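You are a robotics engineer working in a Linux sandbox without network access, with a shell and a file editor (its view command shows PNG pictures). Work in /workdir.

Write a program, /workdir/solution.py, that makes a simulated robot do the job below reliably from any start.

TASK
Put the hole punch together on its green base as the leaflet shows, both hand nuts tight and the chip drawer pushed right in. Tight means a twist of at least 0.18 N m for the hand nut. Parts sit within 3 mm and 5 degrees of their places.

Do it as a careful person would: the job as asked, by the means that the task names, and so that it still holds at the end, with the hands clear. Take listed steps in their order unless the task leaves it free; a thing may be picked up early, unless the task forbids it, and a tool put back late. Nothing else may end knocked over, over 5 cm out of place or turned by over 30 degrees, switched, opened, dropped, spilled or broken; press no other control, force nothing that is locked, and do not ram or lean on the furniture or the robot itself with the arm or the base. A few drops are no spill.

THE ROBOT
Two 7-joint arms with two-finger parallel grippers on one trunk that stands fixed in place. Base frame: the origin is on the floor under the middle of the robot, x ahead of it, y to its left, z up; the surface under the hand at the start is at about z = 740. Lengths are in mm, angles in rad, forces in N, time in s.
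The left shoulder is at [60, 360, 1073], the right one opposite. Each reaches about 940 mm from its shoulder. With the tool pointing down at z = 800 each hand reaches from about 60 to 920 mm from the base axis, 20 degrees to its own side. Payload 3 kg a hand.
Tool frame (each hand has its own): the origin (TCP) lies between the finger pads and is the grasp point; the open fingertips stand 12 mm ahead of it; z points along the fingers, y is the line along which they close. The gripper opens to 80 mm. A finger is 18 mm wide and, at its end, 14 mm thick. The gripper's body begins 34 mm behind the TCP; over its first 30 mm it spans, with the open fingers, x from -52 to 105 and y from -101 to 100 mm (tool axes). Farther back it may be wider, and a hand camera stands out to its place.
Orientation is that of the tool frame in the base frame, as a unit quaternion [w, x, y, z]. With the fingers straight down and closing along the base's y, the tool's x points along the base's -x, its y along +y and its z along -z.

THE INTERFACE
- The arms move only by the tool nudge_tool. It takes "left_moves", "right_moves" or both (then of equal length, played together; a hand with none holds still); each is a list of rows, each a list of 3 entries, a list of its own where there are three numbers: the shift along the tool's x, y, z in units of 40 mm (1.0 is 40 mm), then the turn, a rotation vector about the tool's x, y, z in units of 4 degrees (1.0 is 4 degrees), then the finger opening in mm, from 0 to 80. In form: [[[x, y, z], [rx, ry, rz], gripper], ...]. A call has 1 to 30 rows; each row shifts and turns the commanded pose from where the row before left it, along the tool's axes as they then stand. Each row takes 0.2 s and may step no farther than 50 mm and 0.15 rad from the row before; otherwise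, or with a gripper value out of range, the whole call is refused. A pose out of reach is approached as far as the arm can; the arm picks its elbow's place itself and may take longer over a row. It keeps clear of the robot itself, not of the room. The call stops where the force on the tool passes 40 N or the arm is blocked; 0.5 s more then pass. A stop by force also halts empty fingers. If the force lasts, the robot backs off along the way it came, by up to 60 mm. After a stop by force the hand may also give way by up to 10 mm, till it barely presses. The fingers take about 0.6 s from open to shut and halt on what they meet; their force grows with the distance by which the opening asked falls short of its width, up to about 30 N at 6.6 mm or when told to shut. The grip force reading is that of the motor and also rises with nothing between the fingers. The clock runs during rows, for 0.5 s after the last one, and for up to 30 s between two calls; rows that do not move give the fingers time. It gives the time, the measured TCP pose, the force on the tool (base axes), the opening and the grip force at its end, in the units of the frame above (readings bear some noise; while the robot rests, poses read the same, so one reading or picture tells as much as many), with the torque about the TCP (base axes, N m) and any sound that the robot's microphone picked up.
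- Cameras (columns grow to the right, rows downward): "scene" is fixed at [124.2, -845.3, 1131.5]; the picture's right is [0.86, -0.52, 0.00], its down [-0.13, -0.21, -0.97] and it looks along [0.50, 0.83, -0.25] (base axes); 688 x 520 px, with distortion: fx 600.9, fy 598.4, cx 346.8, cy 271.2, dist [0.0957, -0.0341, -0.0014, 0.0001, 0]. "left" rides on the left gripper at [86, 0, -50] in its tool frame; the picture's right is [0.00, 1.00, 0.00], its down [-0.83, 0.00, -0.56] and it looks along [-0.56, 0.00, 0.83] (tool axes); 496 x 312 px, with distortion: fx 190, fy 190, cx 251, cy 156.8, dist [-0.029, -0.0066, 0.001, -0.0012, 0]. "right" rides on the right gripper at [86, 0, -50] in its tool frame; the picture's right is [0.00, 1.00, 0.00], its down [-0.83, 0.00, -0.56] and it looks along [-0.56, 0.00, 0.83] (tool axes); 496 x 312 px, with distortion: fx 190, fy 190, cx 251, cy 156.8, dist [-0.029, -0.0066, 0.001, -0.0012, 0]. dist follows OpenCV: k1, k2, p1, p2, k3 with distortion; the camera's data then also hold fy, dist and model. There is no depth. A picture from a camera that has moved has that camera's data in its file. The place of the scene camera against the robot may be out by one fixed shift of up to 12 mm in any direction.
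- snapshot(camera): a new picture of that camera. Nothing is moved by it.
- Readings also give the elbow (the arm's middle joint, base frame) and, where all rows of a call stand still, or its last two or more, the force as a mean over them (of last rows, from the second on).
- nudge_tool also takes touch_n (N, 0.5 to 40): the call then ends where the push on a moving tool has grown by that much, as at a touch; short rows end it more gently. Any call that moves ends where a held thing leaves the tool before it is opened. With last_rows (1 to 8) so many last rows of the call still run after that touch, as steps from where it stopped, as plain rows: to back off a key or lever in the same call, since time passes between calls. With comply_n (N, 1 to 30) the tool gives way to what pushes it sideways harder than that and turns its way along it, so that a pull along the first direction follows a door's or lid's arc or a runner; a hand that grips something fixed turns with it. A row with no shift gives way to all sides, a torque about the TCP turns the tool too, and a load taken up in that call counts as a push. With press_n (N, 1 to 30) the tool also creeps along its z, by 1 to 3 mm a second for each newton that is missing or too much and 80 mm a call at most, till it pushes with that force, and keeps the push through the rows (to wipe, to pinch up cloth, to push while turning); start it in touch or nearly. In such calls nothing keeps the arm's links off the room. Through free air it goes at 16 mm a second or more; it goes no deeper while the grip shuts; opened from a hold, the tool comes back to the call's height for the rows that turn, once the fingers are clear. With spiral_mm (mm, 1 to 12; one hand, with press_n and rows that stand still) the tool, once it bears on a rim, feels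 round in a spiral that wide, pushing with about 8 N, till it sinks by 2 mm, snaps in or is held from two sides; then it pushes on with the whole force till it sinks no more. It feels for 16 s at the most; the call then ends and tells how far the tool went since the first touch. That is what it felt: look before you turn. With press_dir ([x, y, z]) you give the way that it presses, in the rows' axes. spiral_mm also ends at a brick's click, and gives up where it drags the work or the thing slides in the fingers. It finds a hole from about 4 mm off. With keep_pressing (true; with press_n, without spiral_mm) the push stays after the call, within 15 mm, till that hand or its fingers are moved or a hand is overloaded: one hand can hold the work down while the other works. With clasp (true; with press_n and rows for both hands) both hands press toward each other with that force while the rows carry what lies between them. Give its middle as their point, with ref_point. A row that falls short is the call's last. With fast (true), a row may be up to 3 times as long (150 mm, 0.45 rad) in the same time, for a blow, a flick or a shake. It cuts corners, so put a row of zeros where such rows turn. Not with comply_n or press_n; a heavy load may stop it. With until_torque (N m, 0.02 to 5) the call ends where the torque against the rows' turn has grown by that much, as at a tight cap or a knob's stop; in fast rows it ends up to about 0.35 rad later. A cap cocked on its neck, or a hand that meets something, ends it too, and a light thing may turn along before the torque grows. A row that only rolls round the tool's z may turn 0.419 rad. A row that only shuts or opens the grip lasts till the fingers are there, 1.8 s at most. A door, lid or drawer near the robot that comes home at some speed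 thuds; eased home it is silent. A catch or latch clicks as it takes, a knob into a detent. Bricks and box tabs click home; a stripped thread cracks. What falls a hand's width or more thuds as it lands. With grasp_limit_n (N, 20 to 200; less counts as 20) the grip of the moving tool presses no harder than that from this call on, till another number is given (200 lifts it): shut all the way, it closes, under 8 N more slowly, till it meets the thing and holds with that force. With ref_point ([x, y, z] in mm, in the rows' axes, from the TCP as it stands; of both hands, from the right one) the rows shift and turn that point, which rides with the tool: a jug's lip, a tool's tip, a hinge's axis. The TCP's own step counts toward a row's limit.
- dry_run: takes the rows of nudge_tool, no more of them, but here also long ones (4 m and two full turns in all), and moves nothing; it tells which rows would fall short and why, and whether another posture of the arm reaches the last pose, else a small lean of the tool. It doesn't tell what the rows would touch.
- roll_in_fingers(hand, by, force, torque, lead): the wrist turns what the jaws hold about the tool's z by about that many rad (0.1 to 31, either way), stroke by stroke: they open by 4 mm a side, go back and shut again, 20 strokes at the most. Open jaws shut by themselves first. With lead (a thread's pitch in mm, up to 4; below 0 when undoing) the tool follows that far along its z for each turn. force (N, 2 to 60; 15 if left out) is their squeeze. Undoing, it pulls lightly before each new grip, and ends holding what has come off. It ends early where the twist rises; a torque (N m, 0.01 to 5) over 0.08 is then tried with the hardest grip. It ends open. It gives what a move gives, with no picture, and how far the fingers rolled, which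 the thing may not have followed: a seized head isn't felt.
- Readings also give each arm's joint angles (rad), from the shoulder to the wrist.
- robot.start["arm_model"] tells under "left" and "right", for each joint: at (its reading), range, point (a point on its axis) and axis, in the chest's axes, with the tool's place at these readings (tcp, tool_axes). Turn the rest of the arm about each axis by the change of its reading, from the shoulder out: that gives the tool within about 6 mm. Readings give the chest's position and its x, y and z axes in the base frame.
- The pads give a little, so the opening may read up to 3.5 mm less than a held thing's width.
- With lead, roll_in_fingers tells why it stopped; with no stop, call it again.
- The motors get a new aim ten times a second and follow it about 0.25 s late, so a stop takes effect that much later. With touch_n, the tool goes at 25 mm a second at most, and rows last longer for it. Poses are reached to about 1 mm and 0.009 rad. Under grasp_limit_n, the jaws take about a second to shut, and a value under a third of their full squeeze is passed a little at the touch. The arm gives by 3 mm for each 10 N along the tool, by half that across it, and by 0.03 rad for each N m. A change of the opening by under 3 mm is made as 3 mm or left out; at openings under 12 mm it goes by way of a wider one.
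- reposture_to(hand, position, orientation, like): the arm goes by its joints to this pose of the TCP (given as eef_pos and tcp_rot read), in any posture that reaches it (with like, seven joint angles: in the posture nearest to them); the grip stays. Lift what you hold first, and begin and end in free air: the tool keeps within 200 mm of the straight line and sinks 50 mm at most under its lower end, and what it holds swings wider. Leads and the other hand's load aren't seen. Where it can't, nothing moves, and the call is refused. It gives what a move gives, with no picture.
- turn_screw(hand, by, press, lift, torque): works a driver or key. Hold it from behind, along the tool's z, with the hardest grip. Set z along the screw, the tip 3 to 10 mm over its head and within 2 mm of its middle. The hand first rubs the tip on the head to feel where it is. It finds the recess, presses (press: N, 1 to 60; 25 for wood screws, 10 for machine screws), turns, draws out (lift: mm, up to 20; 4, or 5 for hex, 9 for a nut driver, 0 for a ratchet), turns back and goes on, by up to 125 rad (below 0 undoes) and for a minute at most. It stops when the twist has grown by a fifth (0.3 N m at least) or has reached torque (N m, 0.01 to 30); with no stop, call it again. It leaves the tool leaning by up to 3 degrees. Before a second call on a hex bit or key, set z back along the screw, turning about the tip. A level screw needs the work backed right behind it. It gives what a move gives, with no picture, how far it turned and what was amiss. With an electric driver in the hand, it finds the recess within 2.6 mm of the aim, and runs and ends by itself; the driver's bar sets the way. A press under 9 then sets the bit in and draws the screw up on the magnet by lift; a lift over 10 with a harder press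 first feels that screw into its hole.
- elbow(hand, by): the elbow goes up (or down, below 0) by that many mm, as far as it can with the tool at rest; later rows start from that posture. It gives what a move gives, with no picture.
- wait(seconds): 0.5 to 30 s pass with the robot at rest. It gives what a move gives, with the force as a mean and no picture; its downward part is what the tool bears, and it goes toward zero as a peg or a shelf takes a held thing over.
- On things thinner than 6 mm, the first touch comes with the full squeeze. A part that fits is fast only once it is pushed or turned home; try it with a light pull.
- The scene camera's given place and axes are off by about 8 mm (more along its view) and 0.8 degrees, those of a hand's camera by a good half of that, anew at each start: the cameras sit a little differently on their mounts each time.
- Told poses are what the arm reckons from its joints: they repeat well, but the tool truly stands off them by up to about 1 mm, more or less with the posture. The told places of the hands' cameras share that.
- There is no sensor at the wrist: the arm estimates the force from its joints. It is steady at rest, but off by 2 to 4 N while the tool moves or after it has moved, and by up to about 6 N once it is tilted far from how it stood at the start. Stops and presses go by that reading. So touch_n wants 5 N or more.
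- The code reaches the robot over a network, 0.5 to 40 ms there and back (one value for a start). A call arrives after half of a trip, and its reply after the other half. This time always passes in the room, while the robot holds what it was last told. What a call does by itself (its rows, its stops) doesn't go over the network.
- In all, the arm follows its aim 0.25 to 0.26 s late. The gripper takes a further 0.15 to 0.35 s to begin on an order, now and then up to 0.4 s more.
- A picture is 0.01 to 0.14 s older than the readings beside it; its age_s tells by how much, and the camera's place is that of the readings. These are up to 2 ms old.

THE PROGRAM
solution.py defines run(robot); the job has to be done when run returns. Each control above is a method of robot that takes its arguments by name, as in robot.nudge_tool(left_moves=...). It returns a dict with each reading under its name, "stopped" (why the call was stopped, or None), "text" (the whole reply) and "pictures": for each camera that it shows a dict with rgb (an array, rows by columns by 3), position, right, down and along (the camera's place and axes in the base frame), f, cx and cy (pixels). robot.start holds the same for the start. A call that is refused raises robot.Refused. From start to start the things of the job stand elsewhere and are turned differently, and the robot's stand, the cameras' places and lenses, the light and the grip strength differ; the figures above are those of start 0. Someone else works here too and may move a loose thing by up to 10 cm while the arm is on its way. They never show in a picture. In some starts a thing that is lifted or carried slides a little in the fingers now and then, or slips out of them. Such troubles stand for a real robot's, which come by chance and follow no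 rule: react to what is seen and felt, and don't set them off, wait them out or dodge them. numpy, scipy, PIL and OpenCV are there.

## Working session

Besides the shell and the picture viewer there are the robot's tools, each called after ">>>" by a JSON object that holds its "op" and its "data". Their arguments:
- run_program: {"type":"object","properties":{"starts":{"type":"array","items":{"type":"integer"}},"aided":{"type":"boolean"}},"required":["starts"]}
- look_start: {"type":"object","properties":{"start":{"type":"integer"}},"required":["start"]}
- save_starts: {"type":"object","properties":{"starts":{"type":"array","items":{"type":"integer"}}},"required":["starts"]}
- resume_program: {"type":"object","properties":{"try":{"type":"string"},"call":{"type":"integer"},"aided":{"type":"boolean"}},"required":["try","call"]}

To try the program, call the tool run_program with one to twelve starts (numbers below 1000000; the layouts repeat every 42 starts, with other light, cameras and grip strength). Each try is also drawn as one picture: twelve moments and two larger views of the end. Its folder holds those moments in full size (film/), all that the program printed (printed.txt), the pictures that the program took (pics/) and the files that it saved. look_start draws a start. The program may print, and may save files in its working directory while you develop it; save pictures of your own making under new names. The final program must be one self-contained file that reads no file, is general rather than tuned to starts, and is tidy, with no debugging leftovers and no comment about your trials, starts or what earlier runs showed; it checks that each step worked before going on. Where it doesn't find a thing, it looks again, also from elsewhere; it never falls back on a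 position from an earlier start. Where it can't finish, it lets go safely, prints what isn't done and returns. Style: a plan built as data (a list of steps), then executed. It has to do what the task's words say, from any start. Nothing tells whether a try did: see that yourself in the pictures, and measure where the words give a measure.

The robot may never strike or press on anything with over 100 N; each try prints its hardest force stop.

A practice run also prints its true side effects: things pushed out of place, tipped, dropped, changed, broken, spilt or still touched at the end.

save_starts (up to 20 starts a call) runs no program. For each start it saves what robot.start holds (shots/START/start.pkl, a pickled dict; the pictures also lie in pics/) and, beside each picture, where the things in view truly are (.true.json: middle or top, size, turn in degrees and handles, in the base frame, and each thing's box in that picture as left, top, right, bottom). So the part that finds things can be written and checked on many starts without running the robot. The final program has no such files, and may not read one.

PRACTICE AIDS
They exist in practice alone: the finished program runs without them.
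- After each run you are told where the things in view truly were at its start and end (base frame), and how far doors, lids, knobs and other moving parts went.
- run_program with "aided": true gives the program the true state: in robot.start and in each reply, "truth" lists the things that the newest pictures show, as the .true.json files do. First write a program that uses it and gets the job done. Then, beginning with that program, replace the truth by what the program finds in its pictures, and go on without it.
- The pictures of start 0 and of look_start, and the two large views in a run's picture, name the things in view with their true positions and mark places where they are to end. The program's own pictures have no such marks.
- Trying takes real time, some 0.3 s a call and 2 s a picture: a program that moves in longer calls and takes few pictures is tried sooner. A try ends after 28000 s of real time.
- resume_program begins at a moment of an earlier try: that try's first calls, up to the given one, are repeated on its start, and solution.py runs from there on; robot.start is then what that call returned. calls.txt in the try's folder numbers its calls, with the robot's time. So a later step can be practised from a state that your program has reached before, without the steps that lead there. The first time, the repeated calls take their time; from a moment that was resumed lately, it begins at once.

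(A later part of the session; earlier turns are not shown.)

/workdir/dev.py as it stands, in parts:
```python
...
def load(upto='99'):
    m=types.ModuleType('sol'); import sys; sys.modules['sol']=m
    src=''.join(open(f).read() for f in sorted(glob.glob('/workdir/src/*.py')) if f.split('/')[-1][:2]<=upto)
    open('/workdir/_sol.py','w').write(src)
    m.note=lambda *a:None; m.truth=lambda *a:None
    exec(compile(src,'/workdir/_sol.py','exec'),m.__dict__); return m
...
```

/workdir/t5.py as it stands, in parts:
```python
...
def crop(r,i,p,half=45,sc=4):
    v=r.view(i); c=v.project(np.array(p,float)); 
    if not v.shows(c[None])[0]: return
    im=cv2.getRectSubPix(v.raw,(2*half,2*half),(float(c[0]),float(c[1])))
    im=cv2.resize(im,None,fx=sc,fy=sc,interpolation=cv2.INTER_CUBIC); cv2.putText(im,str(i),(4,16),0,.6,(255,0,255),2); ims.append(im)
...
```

View /workdir/runs/060_start226/film.png

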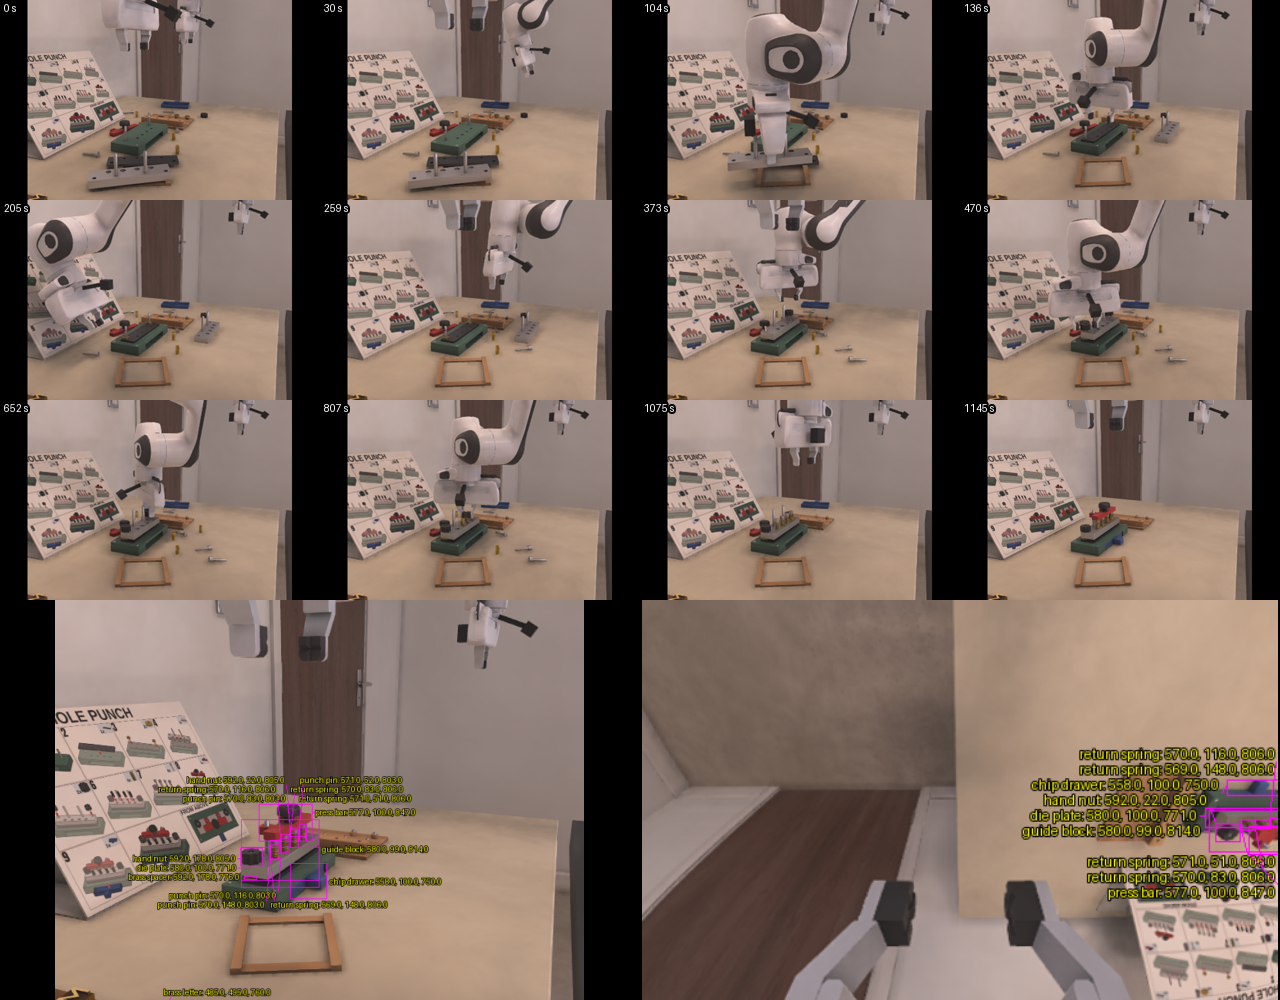

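```bash
cd /workdir && cat > chk.py <<'E'
import sys,glob,json,numpy as np,cv2
from PIL import Image,ImageDraw
def proj(j,P):
    R=np.array([j['right'],j['down'],j['along']]); c=(P-j['position'])@R.T
    if (c[:,2]<20).any(): return None
    K=np.array([[j['f'],0,j['cx']],[0,j.get('fy',j['f']),j['cy']],[0,0,1]])
    if (np.hypot(c[:,0],c[:,1])/c[:,2]>1.4).any(): return None
    return cv2.projectPoints(c,np.zeros(3),np.zeros(3),K,np.array(j['dist'],float))[0][:,0]
batch=sys.argv[1]; items=[a.split(':') for a in sys.argv[2:]]
W=Image.new('RGB',(5*300,((len(items)+4)//5)*(150+190)))
for n,(s,bx,by) in enumerate(items):
    bx,by=float(bx),float(by); fs=sorted(glob.glob(f'runs/{batch}_start{s}/pics/*.json'),key=lambda f:int(f.split('/')[-1].split('_')[0]))
    fs=[f for f in fs if 'scene' not in f]; ox,oy=(n%5)*300,(n//5)*340
    for k,y in enumerate((78,-78)):
        a=np.linspace(0,6.28,16); ring=np.c_[bx+12+7.5*np.cos(a),by+y+7.5*np.sin(a),np.full(16,779.)]; best=None
        for f in fs:
            j=json.load(open(f)); p=proj(j,ring)
            if p is None or p.min()<15 or p[:,0].max()>480 or p[:,1].max()>296 or np.linalg.norm(ring[0]-j['position'])>190: continue
            im=np.array(Image.open(f[:-5]+'.png').convert('RGB')).astype(float); c=im[p[:,1].astype(int),p[:,0].astype(int)]
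            if ((c[:,2]<0.55*c[:,0])&(c[:,1]>0.62*c[:,0])&(c[:,0]>50)).mean()>0.55: best=(f,p.mean(0))
        if best:
            f,(u,v)=best; t=Image.open(f[:-5]+'.png').crop((int(u-37),int(v-37),int(u+38),int(v+38))).resize((150,150),Image.LANCZOS)
            ImageDraw.Draw(t).text((2,2),s+' '+f.split('/')[-1][:-5],fill='white'); W.paste(t,(ox+150*k,oy))
    t=Image.open(fs[-1][:-5]+'.png').resize((300,189)); W.paste(t,(ox,oy+150))
W.save('v/a.png')
E
python chk.py 060 223:630:0 224:580:0 225:680:100 226:580:100 227:630:100 228:580:50 229:680:50 230:680:100 231:580:-50 232:580:100 && echo ok
```

```text
ok
```

View /workdir/v/a.png

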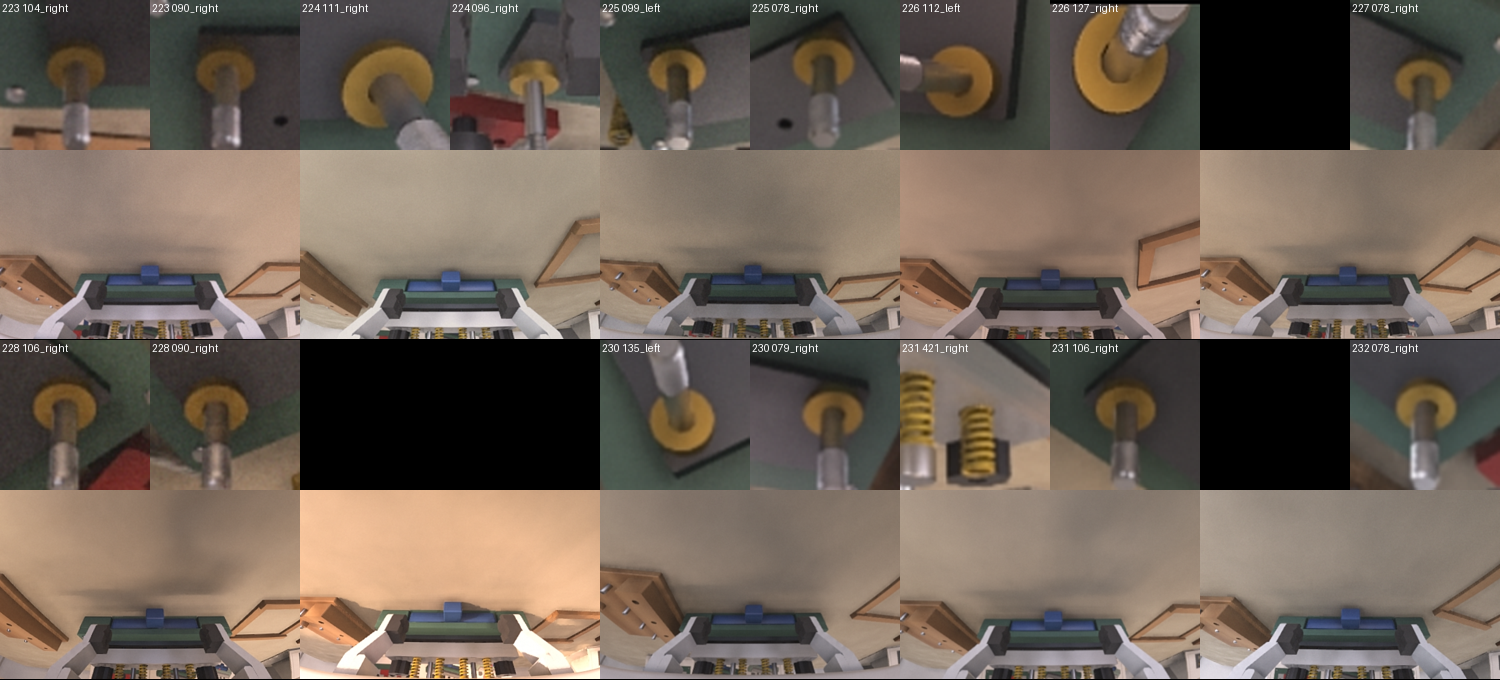

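```bash
cd /workdir && sed -i 's/if ((c\[:,2\]<0.55\*c\[:,0\])&(c\[:,1\]>0.62\*c\[:,0\])&(c\[:,0\]>50)).mean()>0.55:/if int(f.split("\/")[-1].split("_")[0])<200 and ((c[:,2]<0.6*c[:,0])\&(c[:,1]>0.55*c[:,0])\&(c[:,0]>40)).mean()>0.4:/' chk.py && python chk.py 060 227:630:100 229:680:50 231:580:-50 232:580:100 && echo ok
```

```text
ok
```

View /workdir/v/a.png

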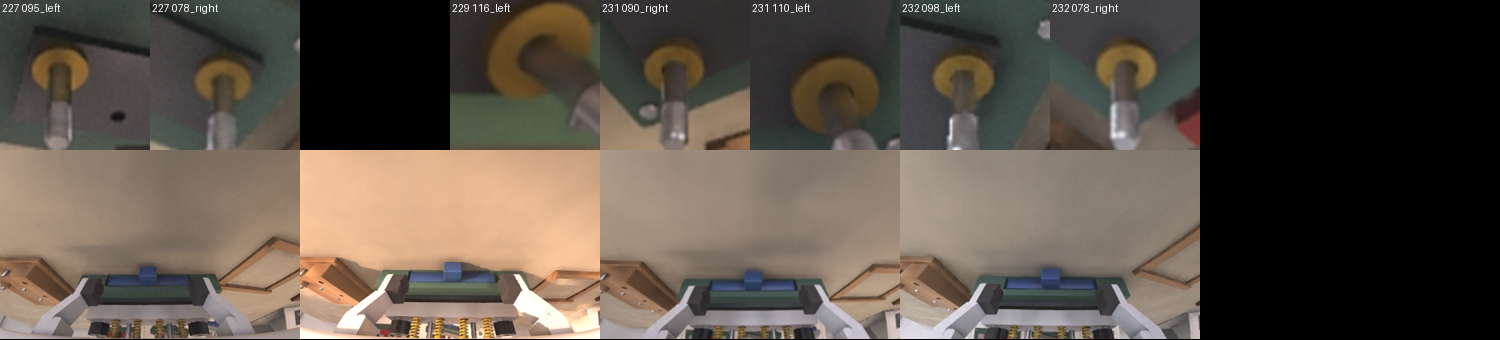

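```bash
cd /workdir && cat > seq.py <<'E'
import sys,glob,json,numpy as np
from PIL import Image,ImageDraw
run=sys.argv[1]; lo,hi=int(sys.argv[2]),int(sys.argv[3])
fs=sorted(glob.glob(f'runs/{run}/pics/*.json'),key=lambda f:int(f.split('/')[-1].split('_')[0]))
fs=[f for f in fs if lo<=int(f.split('/')[-1].split('_')[0])<=hi and 'scene' not in f]
if len(sys.argv)>4:
    print(' '.join('%s%s(%d,%d,%d)'%(f.split('/')[-1].split('_')[0],f.split('_')[-1][0],*json.load(open(f))['position']) for f in fs))
else:
    c=4 if len(fs)<=16 else 5; w=1500//c; h=w*312//496
    W=Image.new('RGB',(c*w,-(-len(fs)//c)*h))
    for n,f in enumerate(fs):
        t=Image.open(f[:-5]+'.png').resize((w,h),Image.LANCZOS); ImageDraw.Draw(t).text((2,2),f.split('/')[-1][:-5],fill='white'); W.paste(t,(n%c*w,n//c*h))
    W.save('v/a.png')
E
python seq.py 060_start229 84 125 && python seq.py 060_start227 35 999 t
```

```text
035l(743,113,959) 037l(665,395,969) 040l(434,345,970) 042l(633,295,979) 045l(489,282,849) 052l(630,186,874) 054l(628,186,879) 059l(628,186,879) 065r(693,-140,859) 072r(718,64,873) 074r(717,64,872) 078r(717,64,879) 083l(563,-74,857) 090l(724,201,874) 095l(724,201,880) 100l(522,149,890) 111l(425,54,890) 115r(764,-293,844) 117r(744,-210,945) 119r(820,-296,935) 122r(832,-127,935) 126r(810,-134,854) 137r(274,49,850) 139r(765,-293,845) 142r(743,-210,946) 144r(820,-297,936) 146r(831,-127,936) 149r(764,-294,846) 158r(389,2,845) 161r(398,-52,947) 163r(505,-134,936) 168l(764,291,856) 174l(629,186,890) 176l(628,186,890) 181l(628,185,898) 188r(803,30,849) 194r(718,64,882) 196r(718,66,882) 200r(717,65,914) 205l(604,-78,839) 211l(556,225,862) 213l(558,225,860) 218l(558,225,893) 220l(641,263,897) 289l(642,263,910) 291l(641,108,896) 358l(640,107,910) 360l(480,86,858) 367l(706,84,878) 369l(705,84,877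) 373l(705,84,912) 376l(493,50,910) 378l(489,138,912) 382l(518,76,859) 389l(681,177,879) 391l(681,176,877) 395l(680,176,911) 399l(482,65,911) 401l(480,154,911) 403l(529,109,946) 405l(644,25,936) 407l(633,203,936) 409l(492,49,911) 412l(490,139,911) 416r(600,-147,836) 422r(596,-41,855) 424r(597,-41,856) 428r(596,-41,890) 434l(493,50,911) 436l(490,138,912) 438l(478,146,857) 448l(558,53,857) 451l(418,134,886) 458l(583,208,906) 460l(584,208,906) 464l(584,208,940) 466l(492,50,911) 468l(490,138,912) 473r(380,47,896) 486l(273,44,946) 488l(377,135,936) 490l(492,50,911) 492l(490,138,911) 494l(493,23,912) 496l(491,112,911) 498l(541,67,946) 500l(656,-18,936) 502l(646,161,936) 508r(477,24,896) 517r(544,39,866) 520l(492,48,913) 522l(490,139,912) 526l(414,75,847) 532r(328,-33,945) 534r(435,-114,935) 539l(385,16,897) 549l(619,192,868) 551l(492,50,911) 553l(489,138,910) 557r(410,-42,892) 566r(592,-52,853) 571l(493,49,913) 573l(490,138,911) 578r(482,-46,896) 590r(527,201,865) 595l(484,98,911) 597l(481,187,911) 599l(530,142,946) 601l(645,58,936) 605l(633,236,936) 607l(493,49,912) 609l(490,138,911) 611l(807,141,862) 618l(705,99,934) 622l(705,100,951) 627r(766,-327,846) 635r(575,-284,946) 637r(681,-366,935) 639r(676,-199,936) 642r(755,-327,845) 659r(587,-12,847) 663l(581,-12,848) 676l(458,100,850) 681l(425,100,835)
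```

View /workdir/v/a.png

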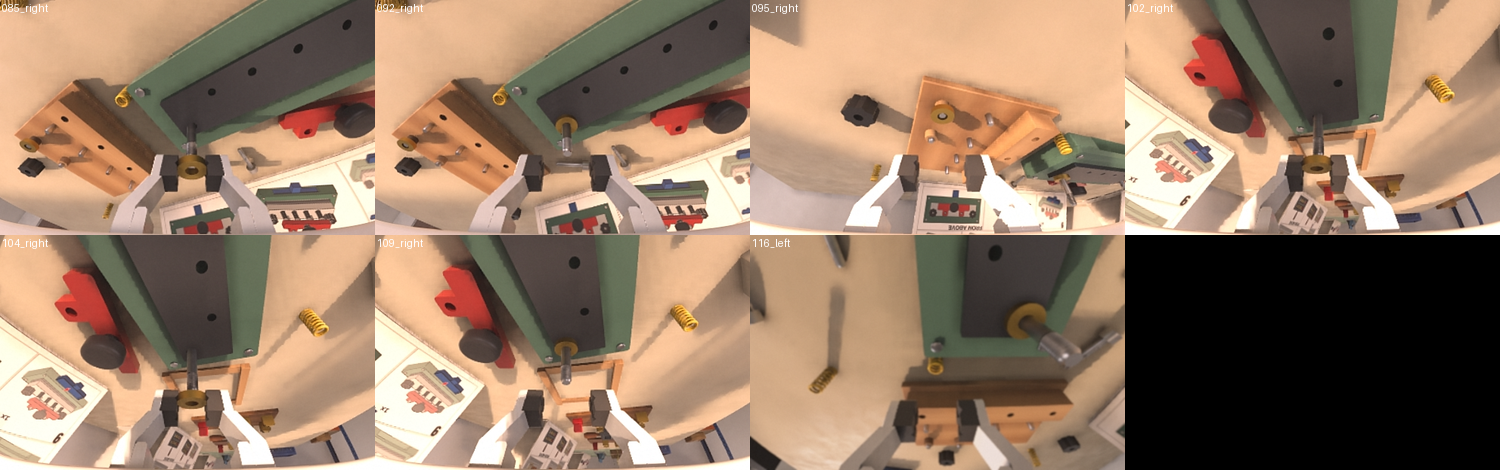

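```bash
cd /workdir && python - <<'E'
import glob
from PIL import Image,ImageDraw
ns=[115,139,149,158,473,486,488,490,498,508,517,526,532,539,549,627,635,637,642,659]
W=Image.new('RGB',(1500,4*189))
for n,k in enumerate(ns):
    f=glob.glob('runs/060_start227/pics/%03d_*.png'%k)[0]; t=Image.open(f).resize((300,189),Image.LANCZOS); ImageDraw.Draw(t).text((2,2),f.split('/')[-1],fill='white'); W.paste(t,(n%5*300,n//5*189))
W.save('v/a.png')
E
for s in 223 224 225 226 228 229 230 231 232; do echo "== $s"; python seq.py 060_start$s 35 999 t | tr ' ' '\n' | awk -F'[(,)]' '{z=$4; if (z>=932 && z<=948) c=c" "$1} END{print c}'; done
```

```text
== 223
 149l 152l 411r 434l 499l 570r
== 224
 182r 383l 496r 498r
== 225
 150r 152r 506l 508l
== 226
 140r 171r 428l 448r 538l
== 228
 137r 402r 434l 545l 558r 560r
== 229
 411l 457l 486l 556l 558l
== 230
 195l 449l 451l 453l 543l 545l
== 231
 387r 404r 501r 503r
== 232
 158r 160r 428l 542l 544l
```

View /workdir/v/a.png

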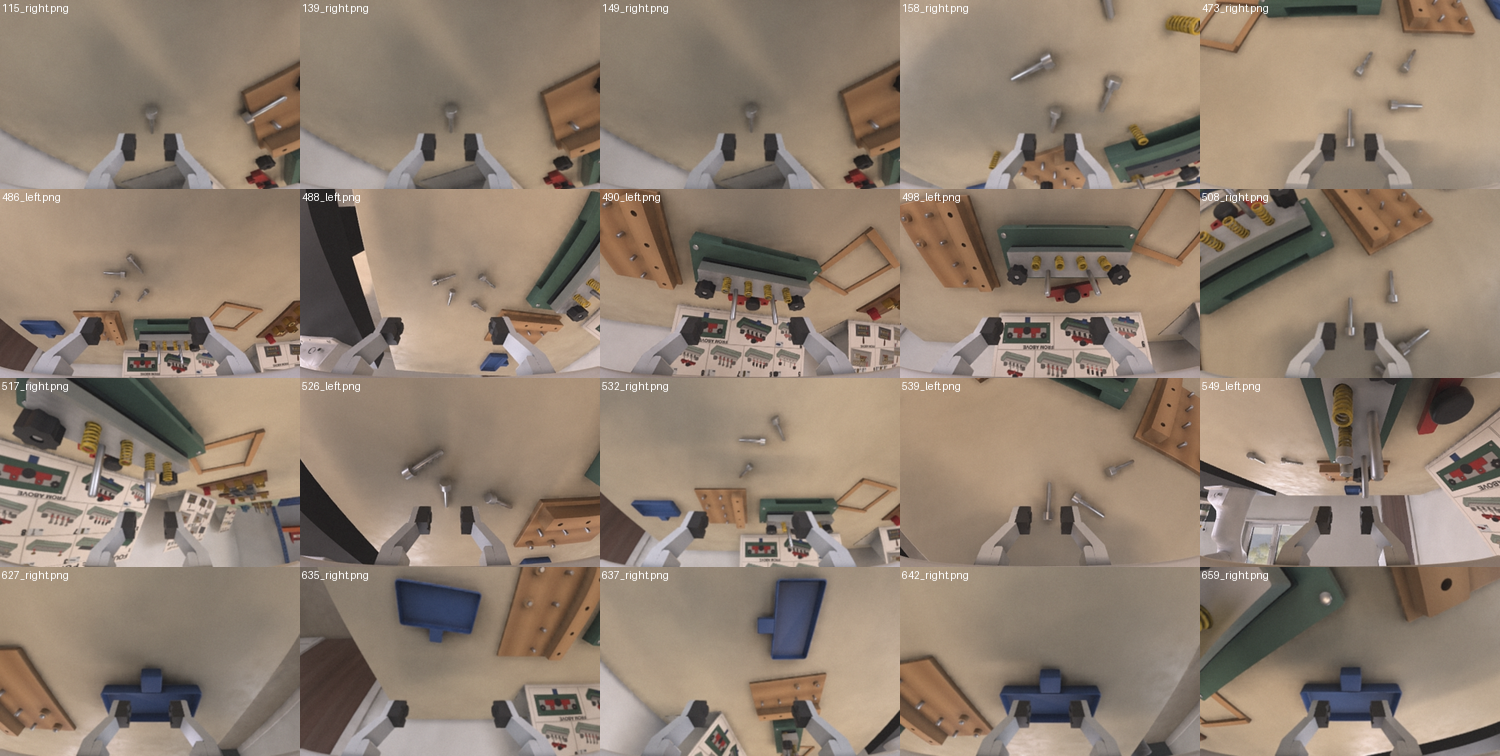

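```bash
cd /workdir && for a in "223 130 175" "224 480 520" "225 130 175" "225 490 520" "228 540 575" "229 540 575" "230 425 470" "230 530 560" "231 490 520" "232 135 180" "232 530 560"; do set -- $a; echo "== $1"; python seq.py 060_start$1 $2 $3 t; done; echo 226; python seq.py 060_start226 35 999 t; sed -n '/def look_around/,/def /p;/def look_afresh/,/def /p' src/70_motion.py
```

```text
== 223
132r(342,25,846) 138l(542,271,864) 147l(540,115,952) 149l(642,22,941) 152l(654,197,941) 154l(640,219,916) 164l(408,98,886) 168l(504,157,856) 174l(630,86,888)
== 224
481l(570,154,852) 486r(440,-40,919) 488r(441,46,918) 490r(615,-73,861) 496r(484,0,934) 498r(483,0,933) 502r(483,0,950) 507r(643,-503,846)
== 225
135l(679,185,888) 137l(678,186,889) 142l(677,185,896) 145r(818,-223,859) 148r(661,-163,951) 150r(779,-258,942) 152r(775,-65,941) 155r(725,-224,856) 161r(753,-38,882) 163r(753,-40,881) 167r(753,-40,913) 170r(728,-268,827)
== 225
493l(543,56,910) 495l(542,144,911) 499l(842,148,862) 506l(754,99,933) 508l(756,100,932) 512l(756,101,950) 516r(481,-453,846)
== 228
545l(656,50,933) 549l(657,51,951) 554r(579,-446,847) 556r(481,-329,956) 558r(600,-424,945) 560r(596,-231,946) 562r(542,-508,846) 572r(408,51,848)
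== 229
544l(616,187,841) 546l(528,-1,921) 548l(528,95,920) 550l(686,136,862) 556l(582,49,932) 558l(583,49,933) 562l(582,49,951) 565r(473,-518,844)
== 230
427r(478,-26,896) 437r(592,39,865) 443l(542,57,908) 445l(543,144,908) 447l(488,192,846) 449l(489,136,943) 451l(596,45,932) 453l(599,224,933) 456l(487,190,846) 465l(480,56,846) 469l(479,-45,896)
== 230
532l(541,57,907) 534l(543,146,909) 537l(871,114,862) 543l(755,99,933) 545l(757,101,932) 549l(758,100,949) 553r(721,-449,845)
== 231
491r(436,-95,915) 493r(437,-4,914) 495r(384,-7,862) 501r(571,-136,933) 503r(570,-136,933) 507r(570,-136,950) 509r(550,-600,844) 520r(409,-49,849)
== 232
141l(580,185,889) 143l(579,185,889) 147l(579,185,896) 153r(641,-167,848) 155r(633,-186,949) 158r(745,-280,939) 160r(746,-95,941) 162r(649,-209,849) 169r(534,82,881) 171r(532,82,880) 176r(532,81,913) 180l(540,-100,861)
== 232
531l(436,52,918) 533l(435,142,918) 536l(750,55,862) 542l(655,98,933) 544l(656,100,932) 548l(655,100,949) 554r(630,-149,846)
226
035l(689,121,960) 037l(609,400,970) 040l(379,350,969) 042l(580,298,980) 045l(416,286,865) 056l(404,36,857) 059l(414,202,849) 066l(578,196,873) 068l(579,196,874) 073l(579,196,874) 077r(497,-99,856) 084r(532,82,875) 086r(531,82,874) 090r(531,83,880) 094l(589,-117,858) 101l(678,178,873) 103l(677,178,873) 108l(677,178,879) 112l(597,248,890) 122l(326,70,890) 127r(562,24,878) 138r(420,-33,953) 140r(532,-124,944) 142r(700,-229,845) 153r(421,203,846) 157r(425,19,846) 166r(376,0,846) 169r(387,-2,954) 171r(499,-92,943) 175l(404,36,856) 181l(578,186,890) 183l(579,186,889) 187l(579,186,896) 191r(386,-218,850) 197r(531,83,882) 199r(532,82,883) 204r(531,82,916) 207l(619,-45,865) 217l(372,7,856) 220r(597,-183,857) 227r(652,238,883) 229r(652,238,883) 233r(652,238,915) 237l(592,264,897) 306l(591,263,909) 308l(592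,108,896) 372l(591,109,909) 377l(504,-92,859) 383l(655,116,878) 387l(655,116,911) 391l(437,52,921) 393l(436,143,922) 395l(414,11,858) 402l(546,168,877) 404l(546,167,876) 408l(547,168,910) 410l(438,52,922) 412l(436,143,923) 414l(381,183,885) 420l(535,208,905) 422l(533,207,906) 428l(533,207,939) 430l(437,53,921) 432l(437,143,922) 436r(653,-146,886) 442r(534,-9,906) 444r(534,-10,904) 448r(534,-10,938) 451l(438,53,921) 453l(436,143,921) 455l(332,153,897) 465l(568,192,865) 467l(438,53,920) 469l(435,143,922) 474r(482,0,897) 485r(543,10,862) 488l(438,53,921) 490l(436,143,922) 492l(390,102,894) 501l(570,255,852) 503l(437,53,921) 505l(436,143,921) 511r(659,-242,885) 522r(518,-35,829) 525l(439,52,922) 527l(436,143,921) 532l(758,22,863) 538l(655,100,933) 542l(655,101,950) 546r(664,-495,848) 556r(404,100,849) 565l(380,101,833)
    def look_around(self, point, places=AROUND, forget=None):
        note("look_around", point)  #D
        views = self.look_from(self.nearest_hand(point), point, places)
        self.replace(forget, None)
        self.take_stock(views, Area(point - 170, point + 170))
        return views

    def look_for_a_way(self, part, afresh):
    def look_afresh(self, thing):
        """Looks for a thing around its place as if it had never been seen."""
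        self.look_around(thing.middle, forget=thing)

    def look_for(self, kind):
```

```bash
cd /workdir && python - <<'E'
import glob
from PIL import Image,ImageDraw
ns=[(223,k) for k in (138,147,149,154,164)]+[(225,k) for k in (145,148,155)]+[(228,554),(228,556)]+[(230,k) for k in (447,449,456)]+[(232,153),(232,155)]+[(226,k) for k in (127,138,140,166,169)]
W=Image.new('RGB',(1500,4*189))
for n,(s,k) in enumerate(ns):
    f=glob.glob('runs/060_start%d/pics/%03d_*.png'%(s,k))[0]; t=Image.open(f).resize((300,189),Image.LANCZOS); ImageDraw.Draw(t).text((2,2),'%d %d'%(s,k),fill='white'); W.paste(t,(n%5*300,n//5*189))
W.save('v/a.png')
E
echo ok
```

```text
ok
```

View /workdir/v/a.png

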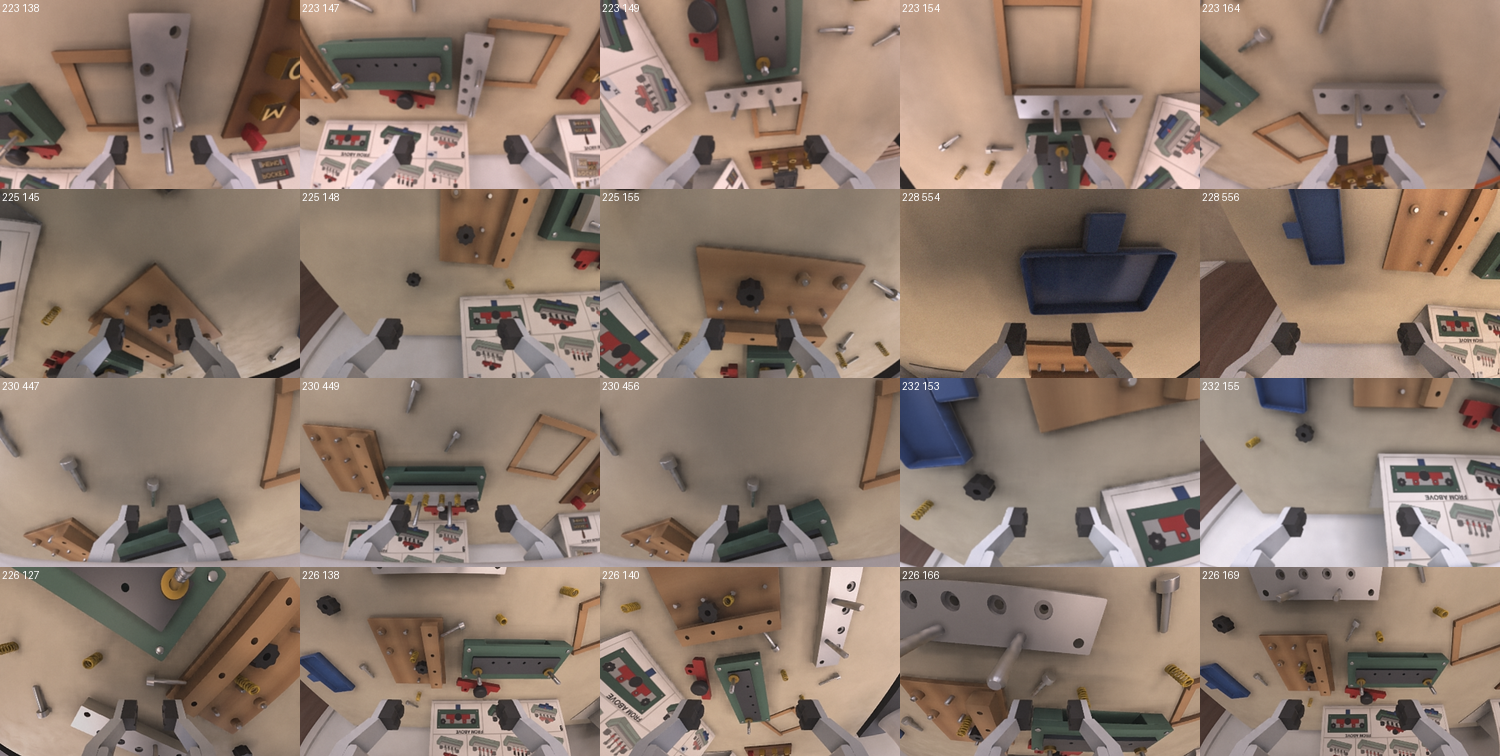

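```bash
cd /workdir && cmp solution.py final_b.py
```

```text
(no output)
```

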